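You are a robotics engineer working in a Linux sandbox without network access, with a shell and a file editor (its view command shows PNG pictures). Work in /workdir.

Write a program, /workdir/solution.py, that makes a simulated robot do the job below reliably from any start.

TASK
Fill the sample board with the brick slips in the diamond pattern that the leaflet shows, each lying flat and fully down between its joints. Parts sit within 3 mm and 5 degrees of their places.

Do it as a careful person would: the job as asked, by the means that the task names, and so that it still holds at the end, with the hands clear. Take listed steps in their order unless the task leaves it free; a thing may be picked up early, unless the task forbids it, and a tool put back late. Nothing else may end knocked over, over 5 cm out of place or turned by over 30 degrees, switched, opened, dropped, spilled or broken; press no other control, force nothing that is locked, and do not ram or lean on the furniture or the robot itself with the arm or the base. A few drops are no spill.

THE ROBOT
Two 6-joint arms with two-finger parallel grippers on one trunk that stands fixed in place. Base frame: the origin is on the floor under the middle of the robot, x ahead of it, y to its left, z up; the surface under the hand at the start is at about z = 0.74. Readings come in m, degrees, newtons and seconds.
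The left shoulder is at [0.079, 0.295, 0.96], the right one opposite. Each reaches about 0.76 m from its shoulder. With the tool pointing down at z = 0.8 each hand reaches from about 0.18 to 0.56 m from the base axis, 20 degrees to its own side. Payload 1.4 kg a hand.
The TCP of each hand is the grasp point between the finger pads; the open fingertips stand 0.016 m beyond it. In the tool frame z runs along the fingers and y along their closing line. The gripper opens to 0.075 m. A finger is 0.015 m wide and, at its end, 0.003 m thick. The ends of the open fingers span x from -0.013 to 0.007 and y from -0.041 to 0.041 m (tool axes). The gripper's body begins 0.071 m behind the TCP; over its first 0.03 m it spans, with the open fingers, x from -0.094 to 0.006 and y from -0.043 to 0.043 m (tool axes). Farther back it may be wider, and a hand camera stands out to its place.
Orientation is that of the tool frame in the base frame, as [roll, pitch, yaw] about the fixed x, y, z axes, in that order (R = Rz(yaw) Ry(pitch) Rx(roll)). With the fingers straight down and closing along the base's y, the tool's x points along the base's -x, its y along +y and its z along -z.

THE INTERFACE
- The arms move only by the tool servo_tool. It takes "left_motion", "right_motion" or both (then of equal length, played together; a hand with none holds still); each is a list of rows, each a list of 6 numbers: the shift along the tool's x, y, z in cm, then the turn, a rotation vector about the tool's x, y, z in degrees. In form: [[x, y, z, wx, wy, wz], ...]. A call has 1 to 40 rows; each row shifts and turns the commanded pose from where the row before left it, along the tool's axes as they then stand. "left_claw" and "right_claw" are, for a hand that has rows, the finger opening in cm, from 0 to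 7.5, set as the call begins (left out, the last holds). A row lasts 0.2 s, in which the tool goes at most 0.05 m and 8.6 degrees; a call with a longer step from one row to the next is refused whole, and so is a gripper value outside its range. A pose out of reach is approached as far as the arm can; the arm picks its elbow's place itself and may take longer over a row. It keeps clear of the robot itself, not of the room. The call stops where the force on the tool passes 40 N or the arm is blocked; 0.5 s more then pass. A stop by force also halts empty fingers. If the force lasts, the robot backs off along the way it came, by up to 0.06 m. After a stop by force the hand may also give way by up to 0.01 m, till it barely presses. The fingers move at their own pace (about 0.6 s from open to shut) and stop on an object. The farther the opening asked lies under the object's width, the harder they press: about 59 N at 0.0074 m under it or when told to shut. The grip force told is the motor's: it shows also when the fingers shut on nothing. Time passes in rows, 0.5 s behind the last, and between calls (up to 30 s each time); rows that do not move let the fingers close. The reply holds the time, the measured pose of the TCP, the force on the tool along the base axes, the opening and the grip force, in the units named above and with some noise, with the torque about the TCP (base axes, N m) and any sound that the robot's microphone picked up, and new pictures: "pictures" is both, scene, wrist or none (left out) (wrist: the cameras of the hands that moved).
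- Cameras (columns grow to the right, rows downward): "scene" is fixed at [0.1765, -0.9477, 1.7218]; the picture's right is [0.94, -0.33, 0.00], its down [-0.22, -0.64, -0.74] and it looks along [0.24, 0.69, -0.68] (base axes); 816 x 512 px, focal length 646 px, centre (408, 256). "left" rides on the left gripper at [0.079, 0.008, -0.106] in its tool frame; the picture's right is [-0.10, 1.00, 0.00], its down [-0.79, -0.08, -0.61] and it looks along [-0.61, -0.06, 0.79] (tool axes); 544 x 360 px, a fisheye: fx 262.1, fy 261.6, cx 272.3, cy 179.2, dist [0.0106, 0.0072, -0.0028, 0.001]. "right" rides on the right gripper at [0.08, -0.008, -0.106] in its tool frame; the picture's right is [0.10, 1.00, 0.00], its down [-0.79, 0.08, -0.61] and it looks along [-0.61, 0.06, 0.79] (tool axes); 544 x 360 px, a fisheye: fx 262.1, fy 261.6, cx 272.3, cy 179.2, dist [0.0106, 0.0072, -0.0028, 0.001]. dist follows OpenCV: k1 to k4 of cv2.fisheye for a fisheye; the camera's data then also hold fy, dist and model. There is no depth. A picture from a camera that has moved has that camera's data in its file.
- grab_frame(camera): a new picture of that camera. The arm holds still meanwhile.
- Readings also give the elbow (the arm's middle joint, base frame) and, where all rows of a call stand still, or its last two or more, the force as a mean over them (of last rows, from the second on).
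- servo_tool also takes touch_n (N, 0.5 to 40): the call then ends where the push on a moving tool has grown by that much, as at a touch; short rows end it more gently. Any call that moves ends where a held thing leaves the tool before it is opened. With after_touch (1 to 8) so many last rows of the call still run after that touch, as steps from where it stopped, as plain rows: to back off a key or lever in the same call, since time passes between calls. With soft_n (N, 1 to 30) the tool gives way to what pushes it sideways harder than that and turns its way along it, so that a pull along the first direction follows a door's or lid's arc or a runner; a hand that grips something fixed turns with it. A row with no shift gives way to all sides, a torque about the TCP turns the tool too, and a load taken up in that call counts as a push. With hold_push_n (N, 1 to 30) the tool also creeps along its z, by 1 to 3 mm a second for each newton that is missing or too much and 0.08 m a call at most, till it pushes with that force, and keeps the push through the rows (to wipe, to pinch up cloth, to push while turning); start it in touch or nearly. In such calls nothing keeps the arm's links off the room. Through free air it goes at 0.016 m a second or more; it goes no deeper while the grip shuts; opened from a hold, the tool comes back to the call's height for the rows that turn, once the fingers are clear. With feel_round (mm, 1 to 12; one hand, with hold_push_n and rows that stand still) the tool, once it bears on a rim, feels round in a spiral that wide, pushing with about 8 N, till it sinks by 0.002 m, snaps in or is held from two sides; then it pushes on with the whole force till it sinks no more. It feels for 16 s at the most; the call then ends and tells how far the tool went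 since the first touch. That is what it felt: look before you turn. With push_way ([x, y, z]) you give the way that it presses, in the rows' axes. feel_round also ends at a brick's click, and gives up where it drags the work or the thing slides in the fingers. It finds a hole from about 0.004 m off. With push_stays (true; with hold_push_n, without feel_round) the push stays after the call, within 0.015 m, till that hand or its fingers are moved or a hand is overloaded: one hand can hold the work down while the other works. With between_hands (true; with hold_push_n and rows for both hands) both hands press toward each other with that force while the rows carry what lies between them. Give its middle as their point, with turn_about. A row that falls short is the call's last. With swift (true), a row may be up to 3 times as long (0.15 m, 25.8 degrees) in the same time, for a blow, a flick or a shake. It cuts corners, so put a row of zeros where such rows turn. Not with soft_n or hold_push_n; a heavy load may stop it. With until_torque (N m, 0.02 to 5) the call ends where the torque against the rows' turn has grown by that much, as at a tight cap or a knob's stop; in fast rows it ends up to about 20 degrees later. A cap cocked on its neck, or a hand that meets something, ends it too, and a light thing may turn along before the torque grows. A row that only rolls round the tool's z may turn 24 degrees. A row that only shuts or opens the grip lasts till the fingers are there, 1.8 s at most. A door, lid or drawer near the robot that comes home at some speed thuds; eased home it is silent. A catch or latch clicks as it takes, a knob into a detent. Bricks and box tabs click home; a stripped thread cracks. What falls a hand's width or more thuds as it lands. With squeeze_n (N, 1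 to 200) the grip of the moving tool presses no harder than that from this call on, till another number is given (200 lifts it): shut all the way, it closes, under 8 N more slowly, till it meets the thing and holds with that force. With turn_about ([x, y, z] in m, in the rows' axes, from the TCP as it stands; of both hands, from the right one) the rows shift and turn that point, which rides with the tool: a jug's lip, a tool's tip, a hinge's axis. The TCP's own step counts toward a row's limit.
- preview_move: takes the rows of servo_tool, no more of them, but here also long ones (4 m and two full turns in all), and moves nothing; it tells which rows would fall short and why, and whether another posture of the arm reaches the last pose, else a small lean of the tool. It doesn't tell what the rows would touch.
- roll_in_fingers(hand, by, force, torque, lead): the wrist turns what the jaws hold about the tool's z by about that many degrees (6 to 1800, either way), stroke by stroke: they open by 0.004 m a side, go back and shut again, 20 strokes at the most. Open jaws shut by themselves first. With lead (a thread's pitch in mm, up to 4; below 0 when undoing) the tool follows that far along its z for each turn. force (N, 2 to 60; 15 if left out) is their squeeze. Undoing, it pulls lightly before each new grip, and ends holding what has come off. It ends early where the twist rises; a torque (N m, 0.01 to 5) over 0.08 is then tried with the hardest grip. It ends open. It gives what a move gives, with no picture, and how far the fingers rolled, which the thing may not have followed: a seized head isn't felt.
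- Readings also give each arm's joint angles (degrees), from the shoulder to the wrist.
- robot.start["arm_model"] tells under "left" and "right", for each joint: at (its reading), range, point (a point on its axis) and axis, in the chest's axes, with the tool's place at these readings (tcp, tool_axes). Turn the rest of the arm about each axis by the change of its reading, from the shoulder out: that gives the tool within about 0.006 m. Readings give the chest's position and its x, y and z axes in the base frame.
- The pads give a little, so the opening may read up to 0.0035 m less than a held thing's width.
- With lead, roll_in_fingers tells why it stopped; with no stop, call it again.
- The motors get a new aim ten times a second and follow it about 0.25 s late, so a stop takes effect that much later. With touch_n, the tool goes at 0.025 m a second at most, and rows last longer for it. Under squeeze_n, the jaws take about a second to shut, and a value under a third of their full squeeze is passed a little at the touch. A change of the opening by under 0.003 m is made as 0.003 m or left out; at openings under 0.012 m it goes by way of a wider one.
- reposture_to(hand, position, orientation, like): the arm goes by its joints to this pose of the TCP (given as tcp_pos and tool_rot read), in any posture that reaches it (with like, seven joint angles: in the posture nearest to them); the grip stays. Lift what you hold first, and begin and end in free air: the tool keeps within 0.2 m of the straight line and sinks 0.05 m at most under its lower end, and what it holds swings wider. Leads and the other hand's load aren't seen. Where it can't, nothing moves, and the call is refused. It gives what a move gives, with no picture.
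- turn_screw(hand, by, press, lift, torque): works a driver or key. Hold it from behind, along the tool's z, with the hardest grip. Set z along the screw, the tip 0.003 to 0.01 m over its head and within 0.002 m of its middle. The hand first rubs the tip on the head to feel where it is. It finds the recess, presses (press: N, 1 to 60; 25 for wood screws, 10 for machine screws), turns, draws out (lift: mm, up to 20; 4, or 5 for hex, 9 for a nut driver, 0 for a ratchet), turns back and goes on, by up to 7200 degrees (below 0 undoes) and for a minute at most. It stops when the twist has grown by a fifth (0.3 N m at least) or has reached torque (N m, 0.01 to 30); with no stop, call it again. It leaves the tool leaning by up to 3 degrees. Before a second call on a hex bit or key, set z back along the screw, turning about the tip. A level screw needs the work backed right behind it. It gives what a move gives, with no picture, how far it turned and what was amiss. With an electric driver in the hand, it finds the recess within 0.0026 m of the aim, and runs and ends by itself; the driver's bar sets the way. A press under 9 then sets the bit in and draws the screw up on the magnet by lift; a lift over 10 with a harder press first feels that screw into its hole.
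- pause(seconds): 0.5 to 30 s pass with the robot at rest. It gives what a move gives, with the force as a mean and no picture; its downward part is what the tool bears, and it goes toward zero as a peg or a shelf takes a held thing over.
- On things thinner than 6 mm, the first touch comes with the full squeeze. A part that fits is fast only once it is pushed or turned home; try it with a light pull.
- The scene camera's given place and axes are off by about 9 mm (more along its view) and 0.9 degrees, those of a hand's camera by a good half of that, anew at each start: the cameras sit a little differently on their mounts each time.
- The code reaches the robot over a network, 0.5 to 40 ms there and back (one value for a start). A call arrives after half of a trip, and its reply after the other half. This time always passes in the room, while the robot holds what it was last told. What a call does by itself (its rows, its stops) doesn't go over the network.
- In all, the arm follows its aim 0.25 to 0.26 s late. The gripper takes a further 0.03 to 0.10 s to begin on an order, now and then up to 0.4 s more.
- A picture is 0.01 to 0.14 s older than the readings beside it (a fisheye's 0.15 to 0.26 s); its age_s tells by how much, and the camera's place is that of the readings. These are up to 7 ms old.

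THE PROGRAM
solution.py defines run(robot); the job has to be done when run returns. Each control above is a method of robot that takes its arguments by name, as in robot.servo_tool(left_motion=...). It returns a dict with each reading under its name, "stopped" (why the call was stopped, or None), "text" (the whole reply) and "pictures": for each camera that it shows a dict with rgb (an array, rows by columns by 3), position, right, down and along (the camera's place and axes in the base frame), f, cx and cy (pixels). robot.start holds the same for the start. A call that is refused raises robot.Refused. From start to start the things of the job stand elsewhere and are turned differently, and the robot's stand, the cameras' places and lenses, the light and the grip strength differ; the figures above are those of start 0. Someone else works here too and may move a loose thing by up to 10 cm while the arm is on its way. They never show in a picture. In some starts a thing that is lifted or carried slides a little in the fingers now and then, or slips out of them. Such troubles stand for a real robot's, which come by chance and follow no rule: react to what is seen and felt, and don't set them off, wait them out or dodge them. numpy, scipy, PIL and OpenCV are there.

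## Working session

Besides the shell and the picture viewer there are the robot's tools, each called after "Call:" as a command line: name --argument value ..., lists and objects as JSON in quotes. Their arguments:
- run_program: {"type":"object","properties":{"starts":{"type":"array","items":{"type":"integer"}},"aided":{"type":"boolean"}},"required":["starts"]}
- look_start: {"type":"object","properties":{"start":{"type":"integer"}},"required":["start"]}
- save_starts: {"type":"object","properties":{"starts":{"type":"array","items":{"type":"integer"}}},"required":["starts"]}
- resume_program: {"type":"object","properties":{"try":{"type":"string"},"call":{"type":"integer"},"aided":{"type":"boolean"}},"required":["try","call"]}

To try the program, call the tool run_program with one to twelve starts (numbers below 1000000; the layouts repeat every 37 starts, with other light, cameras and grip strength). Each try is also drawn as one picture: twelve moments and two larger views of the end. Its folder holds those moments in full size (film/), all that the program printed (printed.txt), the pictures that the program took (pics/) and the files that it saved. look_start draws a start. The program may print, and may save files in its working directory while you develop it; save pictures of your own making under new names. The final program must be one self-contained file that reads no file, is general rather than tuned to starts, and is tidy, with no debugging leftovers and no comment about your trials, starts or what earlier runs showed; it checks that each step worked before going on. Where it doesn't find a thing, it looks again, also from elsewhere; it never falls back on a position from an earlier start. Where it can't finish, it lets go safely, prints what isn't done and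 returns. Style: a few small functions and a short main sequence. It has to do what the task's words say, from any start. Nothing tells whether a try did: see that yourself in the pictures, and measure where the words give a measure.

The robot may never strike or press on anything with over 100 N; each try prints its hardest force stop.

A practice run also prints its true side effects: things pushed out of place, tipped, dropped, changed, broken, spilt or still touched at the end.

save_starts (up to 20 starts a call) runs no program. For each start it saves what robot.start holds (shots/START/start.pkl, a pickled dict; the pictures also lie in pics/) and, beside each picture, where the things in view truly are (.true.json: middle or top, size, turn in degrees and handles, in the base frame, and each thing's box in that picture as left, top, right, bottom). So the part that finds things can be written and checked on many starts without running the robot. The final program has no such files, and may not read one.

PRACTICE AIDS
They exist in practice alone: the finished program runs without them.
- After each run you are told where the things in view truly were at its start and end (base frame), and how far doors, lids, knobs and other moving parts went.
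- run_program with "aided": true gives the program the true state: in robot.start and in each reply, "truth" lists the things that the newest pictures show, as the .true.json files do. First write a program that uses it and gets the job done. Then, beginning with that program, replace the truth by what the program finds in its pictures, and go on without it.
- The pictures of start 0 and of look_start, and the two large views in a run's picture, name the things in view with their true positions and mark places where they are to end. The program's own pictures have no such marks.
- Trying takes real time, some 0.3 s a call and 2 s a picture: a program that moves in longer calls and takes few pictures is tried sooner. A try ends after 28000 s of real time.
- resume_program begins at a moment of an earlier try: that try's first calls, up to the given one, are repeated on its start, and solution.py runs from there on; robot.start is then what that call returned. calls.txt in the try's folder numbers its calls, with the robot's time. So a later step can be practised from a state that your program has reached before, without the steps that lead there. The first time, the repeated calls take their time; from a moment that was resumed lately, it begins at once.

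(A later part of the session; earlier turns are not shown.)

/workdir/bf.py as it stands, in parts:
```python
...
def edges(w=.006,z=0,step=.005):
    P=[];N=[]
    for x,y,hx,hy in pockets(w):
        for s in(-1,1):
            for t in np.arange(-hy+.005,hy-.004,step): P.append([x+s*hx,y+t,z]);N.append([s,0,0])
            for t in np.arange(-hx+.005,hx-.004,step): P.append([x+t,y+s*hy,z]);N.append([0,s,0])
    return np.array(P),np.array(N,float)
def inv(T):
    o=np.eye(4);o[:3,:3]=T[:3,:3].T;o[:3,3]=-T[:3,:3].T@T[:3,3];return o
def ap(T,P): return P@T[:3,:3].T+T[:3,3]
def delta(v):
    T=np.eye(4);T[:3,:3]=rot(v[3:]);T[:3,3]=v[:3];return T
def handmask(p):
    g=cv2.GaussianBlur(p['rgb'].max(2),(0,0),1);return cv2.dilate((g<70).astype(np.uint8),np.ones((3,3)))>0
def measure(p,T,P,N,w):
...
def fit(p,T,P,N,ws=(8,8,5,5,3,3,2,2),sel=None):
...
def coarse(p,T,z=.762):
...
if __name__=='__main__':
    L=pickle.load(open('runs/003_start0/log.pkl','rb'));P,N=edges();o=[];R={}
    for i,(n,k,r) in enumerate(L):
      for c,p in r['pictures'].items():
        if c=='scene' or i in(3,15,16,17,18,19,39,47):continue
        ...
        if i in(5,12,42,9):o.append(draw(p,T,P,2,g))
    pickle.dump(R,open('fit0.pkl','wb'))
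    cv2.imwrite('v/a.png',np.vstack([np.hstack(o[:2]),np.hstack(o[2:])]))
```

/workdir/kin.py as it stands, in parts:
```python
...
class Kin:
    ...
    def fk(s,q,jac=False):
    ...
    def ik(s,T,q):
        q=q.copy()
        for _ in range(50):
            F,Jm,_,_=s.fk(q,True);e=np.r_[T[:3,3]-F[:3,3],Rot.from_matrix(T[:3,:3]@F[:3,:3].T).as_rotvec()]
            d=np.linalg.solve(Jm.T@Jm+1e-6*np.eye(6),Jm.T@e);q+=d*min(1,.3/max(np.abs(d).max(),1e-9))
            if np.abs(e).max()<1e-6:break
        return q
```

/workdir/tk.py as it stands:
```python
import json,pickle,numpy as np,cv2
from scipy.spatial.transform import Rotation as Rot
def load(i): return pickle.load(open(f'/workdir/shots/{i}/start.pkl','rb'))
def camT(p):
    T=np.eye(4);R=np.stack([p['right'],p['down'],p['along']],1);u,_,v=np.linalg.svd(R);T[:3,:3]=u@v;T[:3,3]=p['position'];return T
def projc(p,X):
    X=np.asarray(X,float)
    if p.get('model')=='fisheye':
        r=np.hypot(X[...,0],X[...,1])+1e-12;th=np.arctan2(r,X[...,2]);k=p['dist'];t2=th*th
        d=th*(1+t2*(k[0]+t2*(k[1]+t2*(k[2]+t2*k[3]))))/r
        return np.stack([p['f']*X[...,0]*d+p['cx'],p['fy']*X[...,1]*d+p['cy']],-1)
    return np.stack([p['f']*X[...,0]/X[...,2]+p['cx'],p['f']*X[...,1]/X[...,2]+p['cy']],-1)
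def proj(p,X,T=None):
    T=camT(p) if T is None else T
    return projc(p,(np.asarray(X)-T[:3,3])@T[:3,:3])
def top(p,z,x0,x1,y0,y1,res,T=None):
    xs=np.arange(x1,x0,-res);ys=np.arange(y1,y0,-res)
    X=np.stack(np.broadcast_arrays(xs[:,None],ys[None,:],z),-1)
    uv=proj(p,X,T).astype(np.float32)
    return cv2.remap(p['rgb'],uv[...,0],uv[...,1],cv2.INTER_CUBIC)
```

View /workdir/v/a.png

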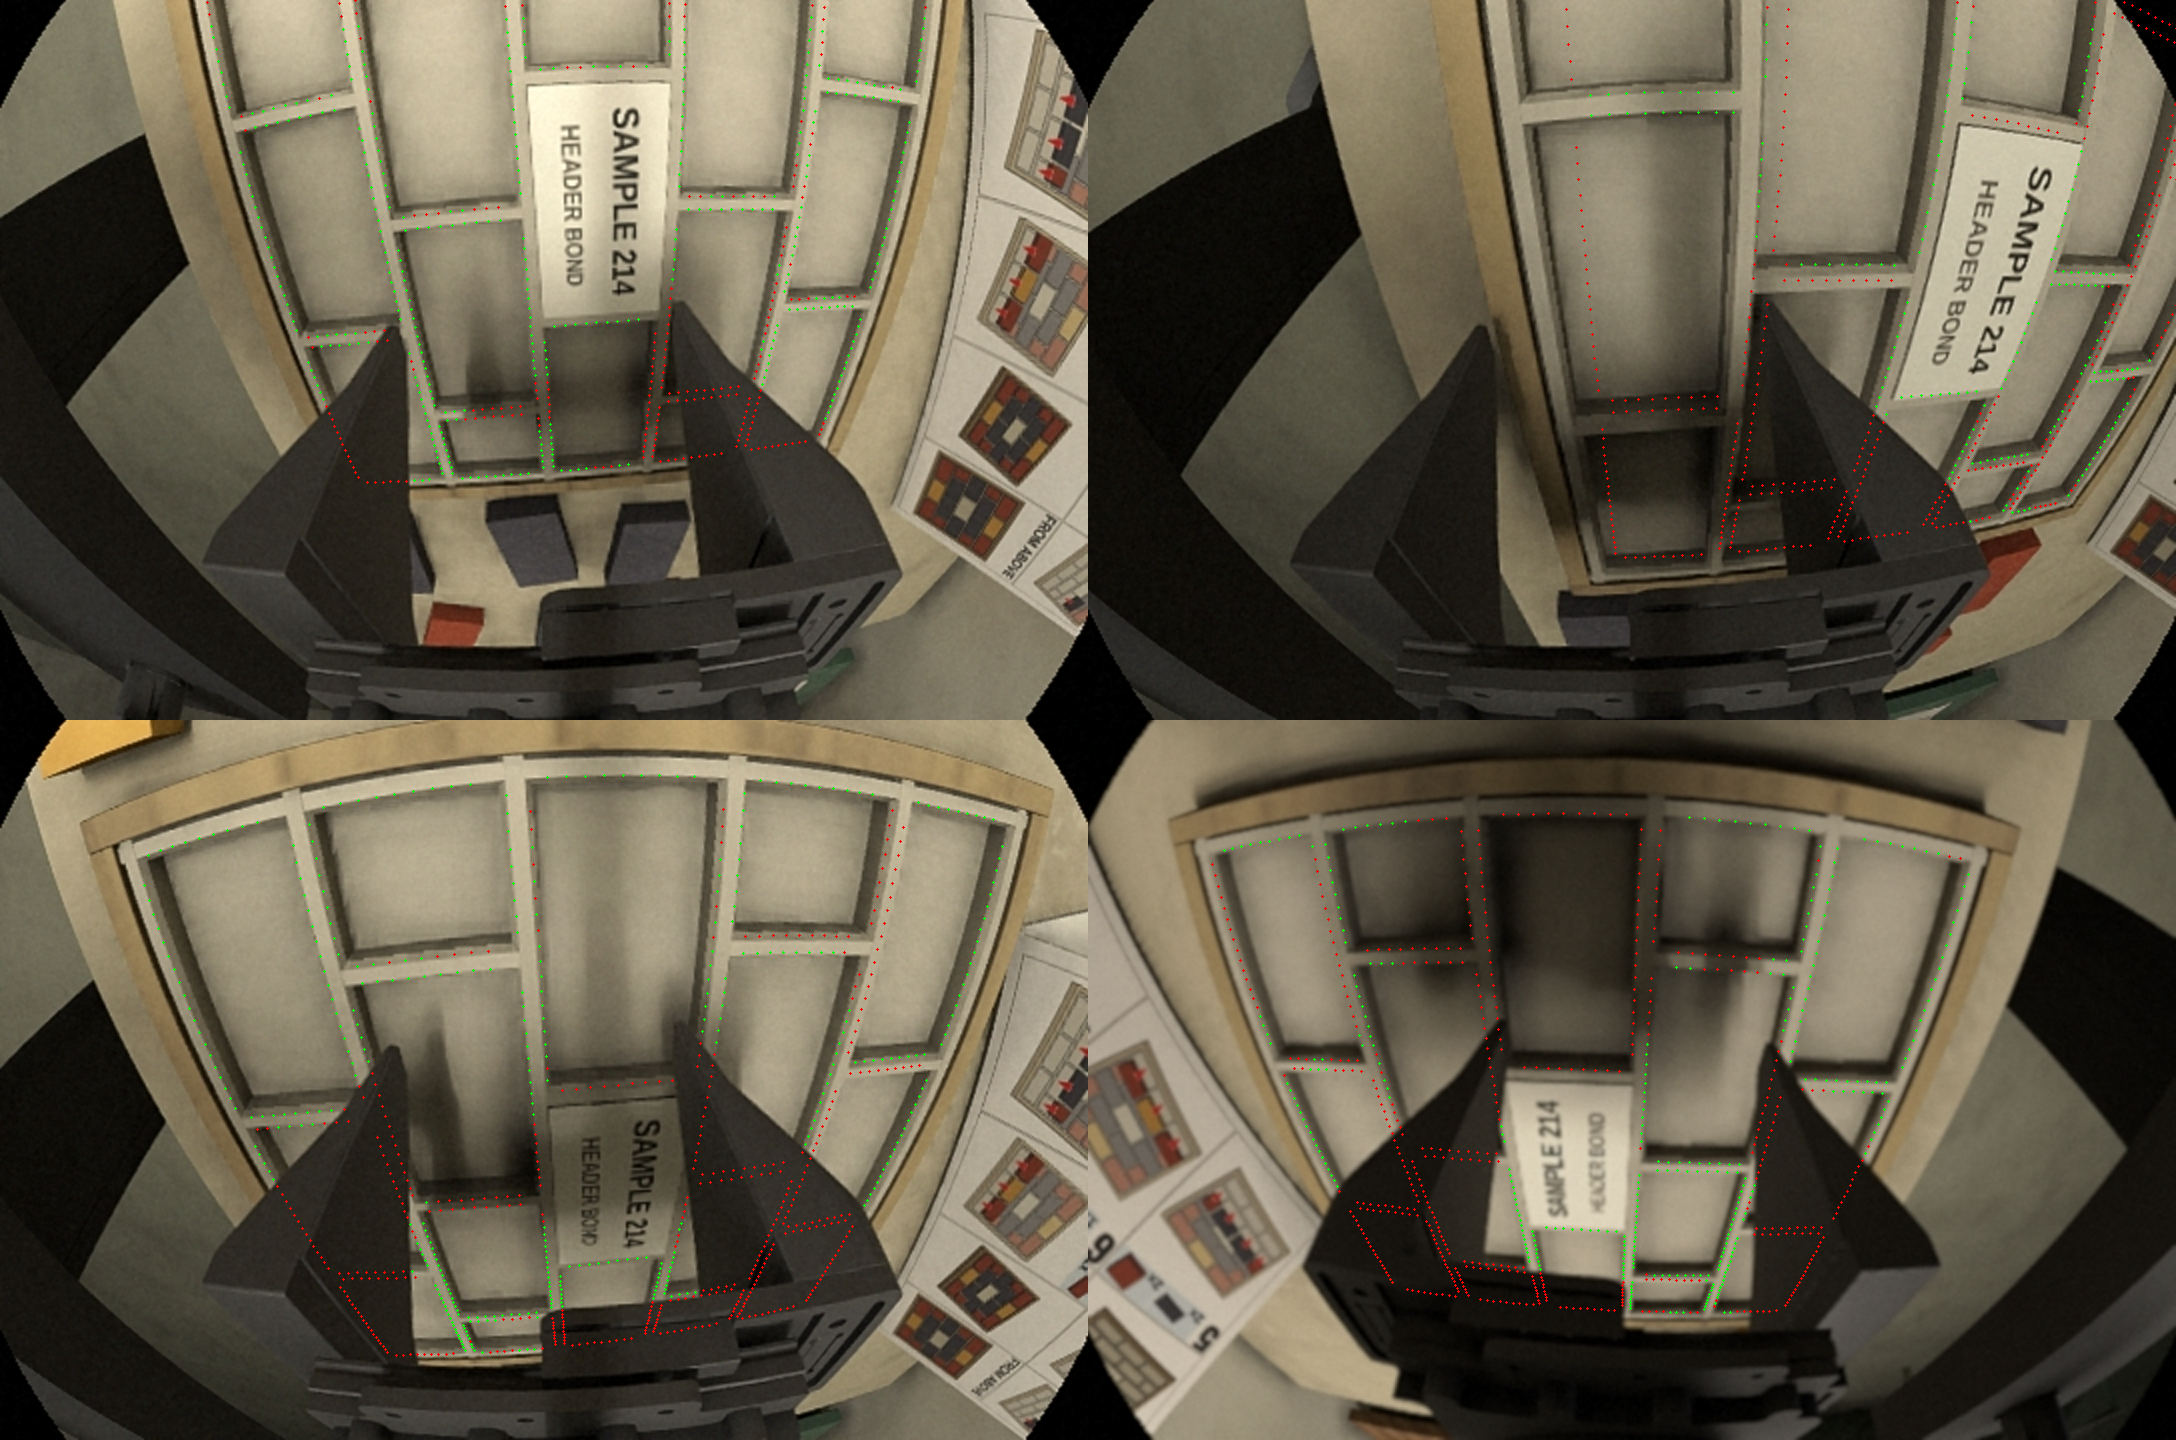

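```bash
cd /workdir; cat > an2.py <<'E'
from bf import *
from scipy.optimize import least_squares
L=pickle.load(open('runs/003_start0/log.pkl','rb'));R=pickle.load(open('fit0.pkl','rb'))
P,N=edges();views=[(L[i][2]['pictures'][c],T) for (i,c),T in R.items() if i in(2,4,5,12,13,14,40,41,42,43,44,45,46)]
# group id for each edge line
key=[('x',round(p[0],4)) if n[0] else ('y',round(p[1],4),round(round(p[0]/.06)*.06,2)) for p,n in zip(P,N)]
ks=sorted(set(key),key=lambda k:(k[0],)+tuple(k[:0:-1]));gid=np.array([ks.index(k) for k in key]);A=np.abs(N)
g=np.zeros(len(ks));Ts=[T for p,T in views]
for p,_ in views:p['mask']=handmask(p)
for it in range(5):
    Pg=P+A*g[gid,None];rowsJ=[];rr=[]
    for v,(p,_) in enumerate(views):
        T=Ts[v];uv,n,off,ok,sc,b=measure(p,T,Pg,N,3)
        Jm=np.zeros((len(P),6*len(views)+len(ks)))
        Jm[:,6*v:6*v+6]=np.stack([((projc(p,ap(T@delta(e*1e-5),Pg))-uv)*n).sum(1)/1e-5 for e in np.eye(6)],1)
        Jm[np.arange(len(P)),6*len(views)+gid]=sc*N.sum(1)
        ok&=b>8;rowsJ.append(Jm[ok]);rr.append(off[ok])
    Jm=np.vstack(rowsJ);r=np.concatenate(rr);x=np.zeros(Jm.shape[1]);pri=np.r_[np.zeros(6*len(views)),np.ones(len(ks))*1e5]
    for _ in range(6):
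        wt=1/(1+((r-Jm@x)/.5)**2);x=np.linalg.solve(Jm.T@(Jm*wt[:,None])+np.diag(pri),Jm.T@(r*wt)-pri*np.r_[np.zeros(6*len(views)),g])
    Ts=[T@delta(x[6*v:6*v+6]) for v,T in enumerate(Ts)];g+=x[6*len(views):];print(np.median(abs(r-Jm@x)))
for k,d in zip(ks,g):print(k,'%.2f'%(d*1e3),end=' | ')
E
python3 an2.py
```

```text
0.24185623756645408
0.23822765937040793
0.232723519004283
0.2229402457103158
0.2181715025018043
('x', np.float64(-0.147)) 0.10 | ('x', np.float64(-0.093)) 0.77 | ('x', np.float64(-0.087)) 0.07 | ('x', np.float64(-0.033)) 0.68 | ('x', np.float64(-0.027)) -0.20 | ('x', np.float64(0.027)) 0.70 | ('x', np.float64(0.033)) -0.15 | ('x', np.float64(0.087)) 0.79 | ('x', np.float64(0.093)) -0.00 | ('x', np.float64(0.147)) -2.73 | ('y', np.float64(-0.162), -0.12) -0.58 | ('y', np.float64(-0.058), -0.12) -0.22 | ('y', np.float64(-0.052), -0.12) -0.57 | ('y', np.float64(0.052), -0.12) -0.16 | ('y', np.float64(0.058), -0.12) -1.03 | ('y', np.float64(0.162), -0.12) -0.71 | ('y', np.float64(-0.162), -0.06) -0.56 | ('y', np.float64(-0.113), -0.06) -0.29 | ('y', np.float64(-0.107), -0.06) -0.76 | ('y', np.float64(-0.003), -0.06) 0.10 | ('y', np.float64(0.003), -0.06) 2.00 | ('y', np.float64(0.107), -0.06) -0.35 | ('y', np.float64(0.113), -0.06) 1.68 | ('y', np.float64(0.162), -0.06) -0.62 | ('y', np.float64(-0.162), 0.0) -0.30 | ('y', np.float64(-0.058), 0.0) 0.34 | ('y', np.float64(0.058), 0.0) -1.59 | ('y', np.float64(0.162), 0.0) -0.52 | ('y', np.float64(-0.162), 0.06) -0.66 | ('y', np.float64(-0.113), 0.06) -0.31 | ('y', np.float64(-0.107), 0.06) -0.61 | ('y', np.float64(-0.003), 0.06) 0.38 | ('y', np.float64(0.003), 0.06) 2.13 | ('y', np.float64(0.107), 0.06) -0.36 | ('y', np.float64(0.113), 0.06) 1.62 | ('y', np.float64(0.162), 0.06) -0.44 | ('y', np.float64(-0.162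), 0.12) -0.13 | ('y', np.float64(-0.058), 0.12) 0.48 | ('y', np.float64(-0.052), 0.12) 0.28 | ('y', np.float64(0.052), 0.12) -0.14 | ('y', np.float64(0.058), 0.12) 2.25 | ('y', np.float64(0.162), 0.12) -0.38 | 
```

```bash
cd /workdir; python3 -c "
from bf import *
L=pickle.load(open('runs/003_start0/log.pkl','rb'));R=pickle.load(open('fit0.pkl','rb'))
p=L[12][2]['pictures']['left'];a=cv2.resize(p['rgb'][0:200,30:330,::-1],None,fx=6,fy=6,interpolation=cv2.INTER_CUBIC)
p2=L[7][2]['pictures']['left'];b=cv2.resize(p2['rgb'][0:170,30:330,::-1],None,fx=6,fy=6,interpolation=cv2.INTER_CUBIC)
cv2.imwrite('v/a.png',np.vstack([a,b]))
"
```

```text
(no output)
```

View /workdir/v/a.png

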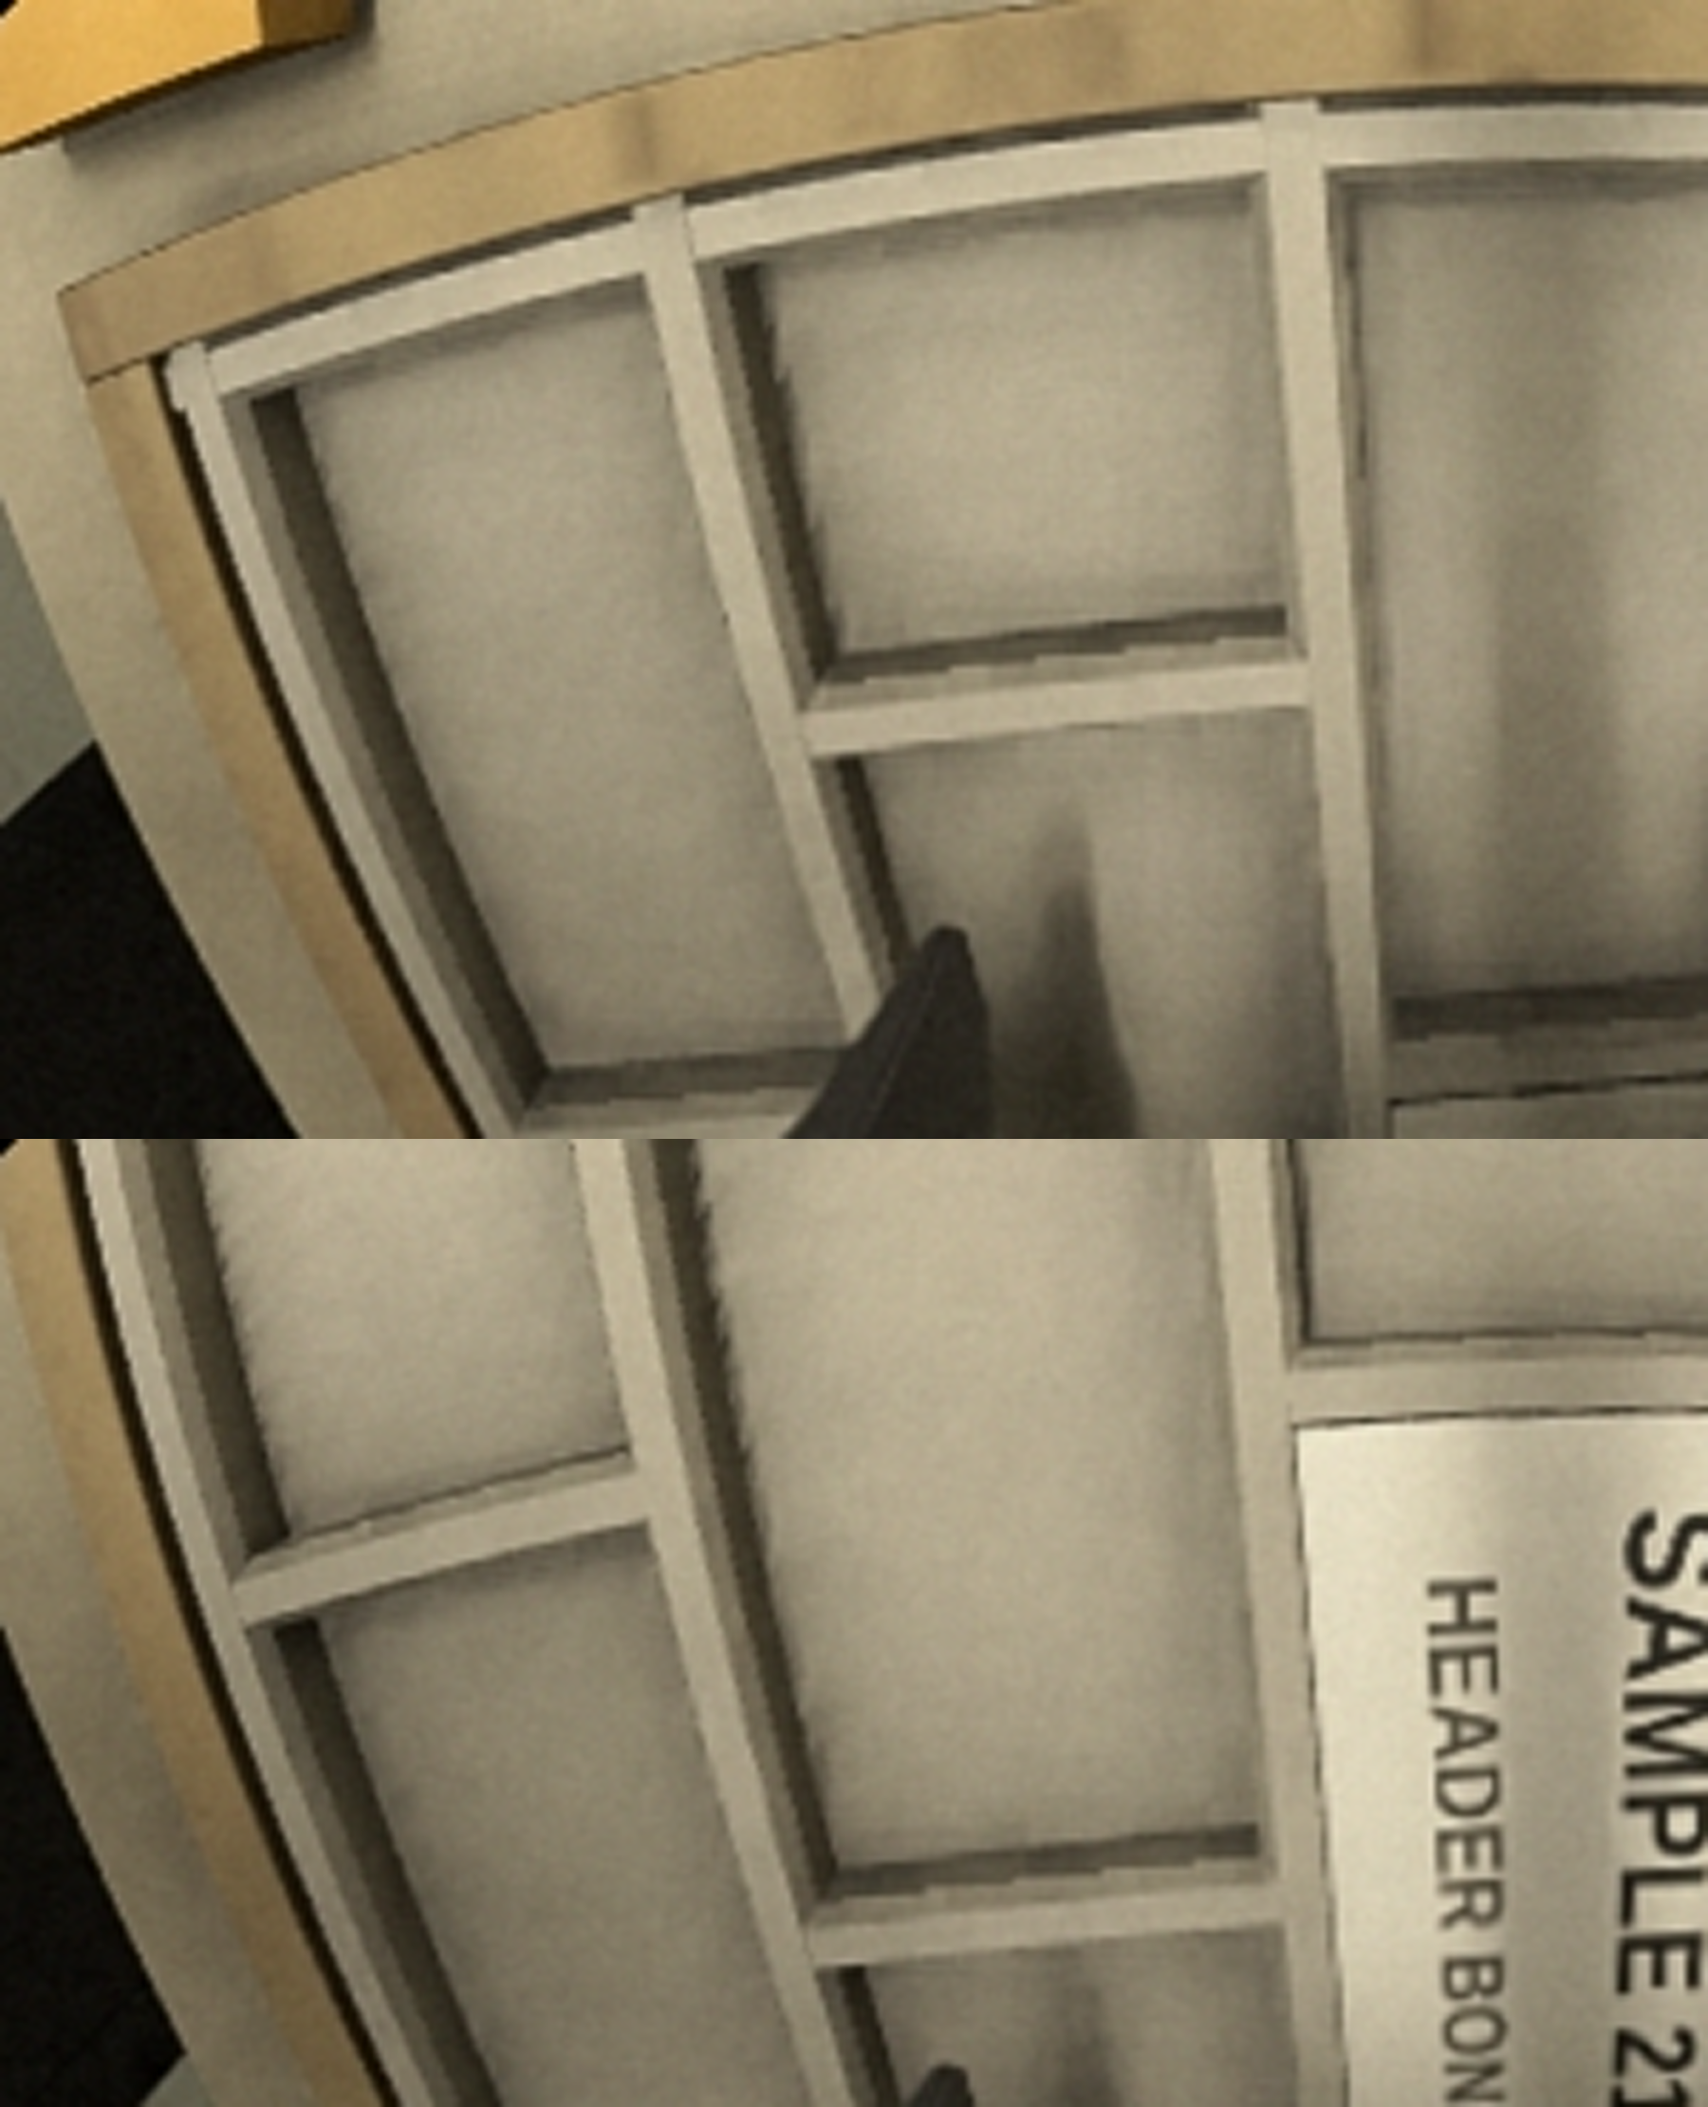

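```bash
cd /workdir; cat > an3.py <<'E'
from bf import *
import bf
L=pickle.load(open('runs/003_start0/log.pkl','rb'));R=pickle.load(open('fit0.pkl','rb'))
def ribs(step=.004):
    P=[];N=[]
    for k in range(6):
        x=.15-.06*k
        for y in np.arange(-.155,.156,step):
            if min(abs(y-c) for c in np.arange(-.165,.166,.055))>.012 and not(abs(x)<.04 and abs(y)<.06):P.append([x,y,0]);N.append([1,0,0])
    for r in range(5):
        for y in([-.165,-.055,.055,.165] if r%2==0 else [-.165,-.11,0,.11,.165]):
            if r==2 and abs(y)<.06:continue
            for t in np.arange(-.016,.017,step):P.append([.12-.06*r+t,y,0]);N.append([0,1,0])
    return np.array(P),np.array(N,float)
P,N=edges(.005);Pr,Nr=ribs();acc={0:np.zeros((60,161)),1:np.zeros((60,161))};cnt={0:np.zeros(60),1:np.zeros(60)}
for (i,c),T in R.items():
    if c!='left' or i==0:continue
    p=L[i][2]['pictures'][c];p['mask']=handmask(p)
    if i in (6,7,8,9,10,11): T=inv(camT(p))@camT(L[5][2]['pictures'][c])@R[5,c]
    def sel(T):
        cam=inv(T)[:3,3];return ((P-cam)*N).sum(1)<0.01
    T,_=fit(p,T,P,N,(8,6,5,3,3));T,(uv,n,off,ok,sc,b)=fit(p,T,P,N,(2,2,2),sel);g=ok&sel(T);B=camT(p)@T
    print(i,B[:3,3]*1e3,Rot.from_matrix(B[:3,:3]).as_rotvec(degrees=True),g.sum(),np.median(abs(off[g])),np.median((off/sc)[g])*1e3)
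    cam=inv(T)[:3,3];G=p['rgb'].astype(float).mean(2);s=np.linspace(-.016,.016,161)
    if cam[2]>.19:continue
    for a,nn in zip(Pr,Nr):
        tn=((a-cam)@nn)/cam[2];uv=projc(p,ap(T,a+nn*s[:,None]))
        if uv.min()<3 or uv[:,0].max()>540 or uv[:,1].max()>356 or abs(tn)>1.4:continue
        pr=map_coordinates(G,[uv[:,1],uv[:,0]],order=1)
        if pr[80]<90 or pr[0]<60 or pr[-1]<60:continue
        k=int(tn*20+30);ax=int(nn[1]);acc[ax][k]+=pr/pr[80];cnt[ax][k]+=1
im=np.hstack([acc[a]/np.maximum(cnt[a],1)[:,None]*230 for a in(0,1)]).clip(0,255).astype(np.uint8)
im=cv2.cvtColor(cv2.resize(im,None,fx=5,fy=14,interpolation=cv2.INTER_NEAREST),cv2.COLOR_GRAY2BGR)
for a in(0,1):
  for m in range(-16,17,2):
    x=a*805+402+m*25;cv2.line(im,(x,0),(x,839),(0,0,255) if m==0 else(0,160,0),1);cv2.putText(im,str(m),(x-8,12),0,.4,(0,255,255))
for t in(-1,-.5,0,.5,1):cv2.putText(im,str(t),(0,int((t*20+30)*14)),0,.5,(0,255,255))
cv2.imwrite('v/a.png',im)
E
python3 an3.py
```

```text
2 [457.26  46.46 764.29] [-0.8   2.98 -2.75] 317 0.1675872702821206 0.016755426810110968
4 [463.82  49.08 765.11] [-0.15  3.24 -2.38] 306 0.17004054474259042 -0.027246392536597906
5 [470.43  50.18 766.24] [-0.12  2.83 -2.35] 227 0.15219494848767337 -0.035854258812566736
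6 [472.24  50.84 766.09] [-0.16  2.81 -2.41] 172 0.1457686937735302 -0.020468720626657114
7 [473.05  50.16 764.12] [-0.07  2.89 -2.42] 166 0.11661087027382427 -0.0092955102989859
8 [475.11  54.01 770.82] [-0.83 -0.   -2.33] 59 0.18053584262449182 0.020267932094534338
9 [472.64  43.61 759.36] [-1.63  2.86 -2.32] 97 0.3111829164513029 0.019169133960636728
10 [473.02  48.65 762.45] [-0.19  2.52 -2.08] 141 0.2700055790336412 -0.22601273296566096
11 [470.19  48.96 761.35] [-0.3   2.76 -2.22] 163 0.10471267758857242 -0.005574474032216996
12 [469.62  51.54 765.74] [-0.24  3.19 -2.24] 262 0.14646833625946987 -0.013350560679070537
13 [470.4   53.58 767.46] [-0.25  3.33 -2.23] 246 0.1520401848448547 -0.010113901487133141
14 [468.11  53.02 771.09] [-0.58  3.25 -2.15] 261 0.1551686497918617 -0.012254448623348568
```

View /workdir/v/a.png

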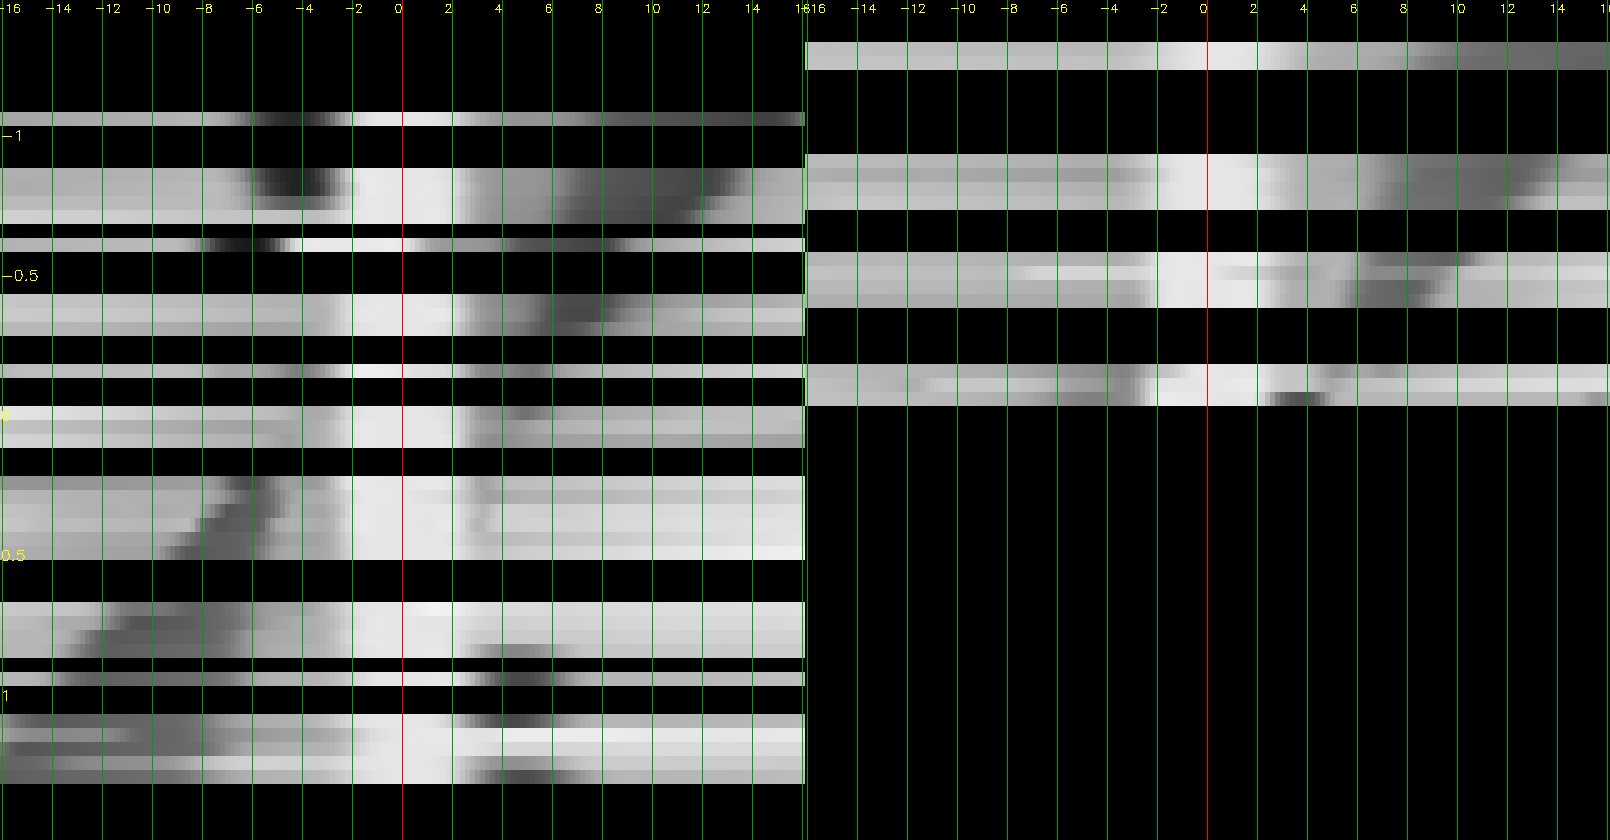

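```bash
cd /workdir; cat > an4.py <<'E'
from bf import *
P,N=edges(.005);out={}
for i in range(20):
    s=load(i);Bs=[]
    for c in('left','right'):
        p=s['pictures'][c];p['mask']=handmask(p);C=camT(p);B,m=coarse(p,C)
        T,_=fit(p,inv(C)@B,P,N);B=C@T;Bs.append(np.r_[B[:3,3],Rot.from_matrix(B[:3,:3]).as_rotvec(degrees=True),m])
    out[i]=Bs;print(i,*[np.r_[b[:3]*1e3,b[3:]].round(1) for b in Bs])
pickle.dump(out,open('boards.pkl','wb'))
E
python3 an4.py
```

```text
0 [457.3  40.6 761.4  -0.4   3.2  -2.4  96.7] [455.1  65.1 749.8  -0.5   0.3   2.9 118.7]
1 [400.  -43.7 755.3   1.1  -0.9   5.2 127.3] [367.9 -50.5 767.7  -0.5  -0.    1.4 140.4]
2 [362.6  52.7 756.6   0.9   2.2  -1.4 132.6] [384.7  43.9 762.3   1.    1.4  -3.9 148.5]
3 [367.8  39.4 776.   -1.5  -0.   -1.5 198.6] [384.3  58.3 772.    1.3  -2.8  -1.1 126.7]
4 [415.3  -3.8 762.   -0.2  -0.7  -1.9 161.1] [429.4   6.4 766.9  -0.5   0.    3.  136. ]
5 [372.4 -65.  776.2  -2.6  -1.8  -1.2 120.2] [367.3 -43.5 765.3   1.8   3.3   1.   97.7]
6 [367.7   1.  758.9   1.6   0.8  -2.4 110. ] [366.7  -8.3 757.3  -0.3   3.1  -0.3 112.1]
7 [338.5  37.2 760.   -2.3   1.2   6.  133.1] [321.5  38.9 760.6  -1.    0.4  -0.1 135.9]
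8 [ 382.9 -106.3  770.5   -0.6   -1.8    2.3  167.8] [ 374.5 -111.6  762.8   -2.6    0.6    2.1  132.5]
9 [475.5  -2.5 775.   -0.7  -0.8   0.8 153.9] [453.6  19.1 762.6   1.4   2.7   3.1 119.6]
10 [475.6  75.2 757.4   4.1  -0.7   0.8 105.4] [492.2  36.8 750.2  -2.    0.1  -2.2 105.6]
11 [459.2 -95.6 762.4   0.6   0.8   3.8 149.7] [ 415.5 -103.1  758.7   -0.7    1.2    0.3  135.2]
12 [422.1  97.9 760.3   0.1   0.6   0.1 171. ] [436.4  91.3 764.2  -1.   -0.4  -2.2 126.6]
13 [ 427.7 -104.7  770.4   -1.9   -0.2    1.5  135.9] [424.1 -94.2 769.7   1.2   0.1   1.  162.5]
14 [382.4 106.3 760.7   0.8  -2.7  -1.6 136.1] [379.   88.6 760.3  -2.5   0.5   0.7 115.9]
15 [444.6 -23.7 746.2  -0.3   2.3  -2.9 103. ] [444.6  -7.6 731.6  -2.6   2.3   2.1  74.8]
16 [408.2 -11.3 772.3  -1.9   1.2  -1.4 122.6] [428.5  20.4 792.1   2.3  -2.9   0.1  77.1]
17 [430.7  59.3 749.9   0.2   1.9   1.8 134.8] [450.1  74.5 775.3   3.5  -5.6  -0.2  70. ]
18 [379.4 -59.6 776.8  -1.2  -2.6  -0.2 122.5] [384.7 -57.3 766.9  -0.1   0.9  -2.1 163.8]
19 [303.5  48.7 758.8   0.7   2.   -6.4 127.4] [330.3  61.8 769.5   0.6  -2.2   1.3 146.2]
```

```bash
cd /workdir; cat kin.py > solution.py; python3 - >> solution.py <<'E'
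import pickle,numpy as np
B=pickle.load(open('/workdir/boards.pkl','rb'))
import sys;sys.path.insert(0,'/workdir')
from tk import load
print('BOARDS=',{tuple(load(i)['left_tcp_pos']):[float(x) for x in ((b[0]+b[1])/2)[:2].round(3)] for i,b in B.items()})
E
cat >> solution.py <<'E'
import pickle
LOG=[]
def mk(p,yaw,lean=0,tilt=0):
    T=np.eye(4);T[:3,:3]=(Rot.from_euler('z',yaw,degrees=True)*Rot.from_euler('x',180+tilt,degrees=True)*Rot.from_euler('y',lean,degrees=True)).as_matrix();T[:3,3]=p;return T
def row(A,B):
    D=np.linalg.inv(A)@B;return [float(x) for x in np.r_[D[:3,3]*100,Rot.from_matrix(D[:3,:3]).as_rotvec(degrees=True)]]
def run(robot):
    s=robot.start;LOG.append(('start',{},s));rng=np.random.default_rng(1)
    b=min(BOARDS.items(),key=lambda kv:np.linalg.norm(np.array(kv[0])-s['left_tcp_pos']))[1]
    K={h:Kin(s,h) for h in('left','right')};qc={h:K[h].q0.copy() for h in K}
    def call(n,**k):
        r=getattr(robot,n)(**k);LOG.append((n,k,r));return r
    def solve(h,p,yaw,lean=0,tilt=0):
        sg=1 if h=='left' else -1;a=np.degrees(np.arctan2(sg*(K[h].p[0][1]-p[1]),p[0]-.06))
        q=np.radians([a,40,80,60,90,a+sg*((yaw-180+180)%360-180)]);T=mk(p,yaw,lean,tilt);q=K[h].ik(T,q)
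        ok=np.abs(K[h].fk(q)-T).max()<1e-4 and (q>K[h].lim[:,0]+.05).all() and (q<K[h].lim[:,1]-.03).all() and q[2]>.5
        return q if ok else None
    def go(h,q,pic='wrist',**k):
        n=1
        while True:
            Ts=[K[h].fk(qc[h]+(q-qc[h])*i/n) for i in range(n+1)];R=[row(a,c) for a,c in zip(Ts,Ts[1:])];A=np.array(R)
            if np.linalg.norm(A[:,:3],axis=1).max()<4 and np.linalg.norm(A[:,3:],axis=1).max()<8.3:break
            n+=1
        r=call('servo_tool',**{h+'_motion':R+[[0]*6]*2},pictures=pic,**k);qc[h]=q
        if r['stopped']:print(h,'stopped',r['stopped'])
        return r
    for h,sg in(('left',1),('right',-1)): go(h,solve(h,[.3,sg*.42,.92],sg*90),'none')
    for h,sg in(('left',1),('right',-1)):
        go(h,solve(h,[.3,sg*.3,.88],sg*90),'none')
        if b[0]<.33:
          for y in(.15,.3,.45):
            for tilt in(0,15,30):
              out=[]
              for x in(.26,.23,.21,.19,.17,.15):
                T=mk([x,sg*y,.766],sg*90,0,sg*tilt)
                r=call('preview_move',**{h+'_motion':[row(K[h].fk(qc[h]),T)]});out.append(r['text'][:0]+('ok' if 'short' not in r['text'] else r['text'][40:130]))
              print(h,y,tilt,T[:3,2].round(2),out)
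        go(h,solve(h,[b[0]-.03,b[1]+sg*.1,.87],sg*90))
        for w in(5,2.5,0,7.5):go(h,qc[h],**{h+'_claw':w})
        for flip in(1,-1):
            n=0
            while n<(11 if flip==1 else 7):
                p=[b[0]+rng.uniform(-.13,.1),b[1]+sg*rng.uniform(-.08,.16),rng.uniform(.84,.9)]
                q=solve(h,p,flip*sg*90+rng.uniform(-25,25),rng.uniform(-18,18),rng.uniform(-10,10))
                if q is None:continue
                go(h,q);n+=1
        go(h,solve(h,[.3,sg*.42,.92],sg*90),'none')
    pickle.dump(LOG,open('log.pkl','wb'))
E
```

```text
(no output)
```

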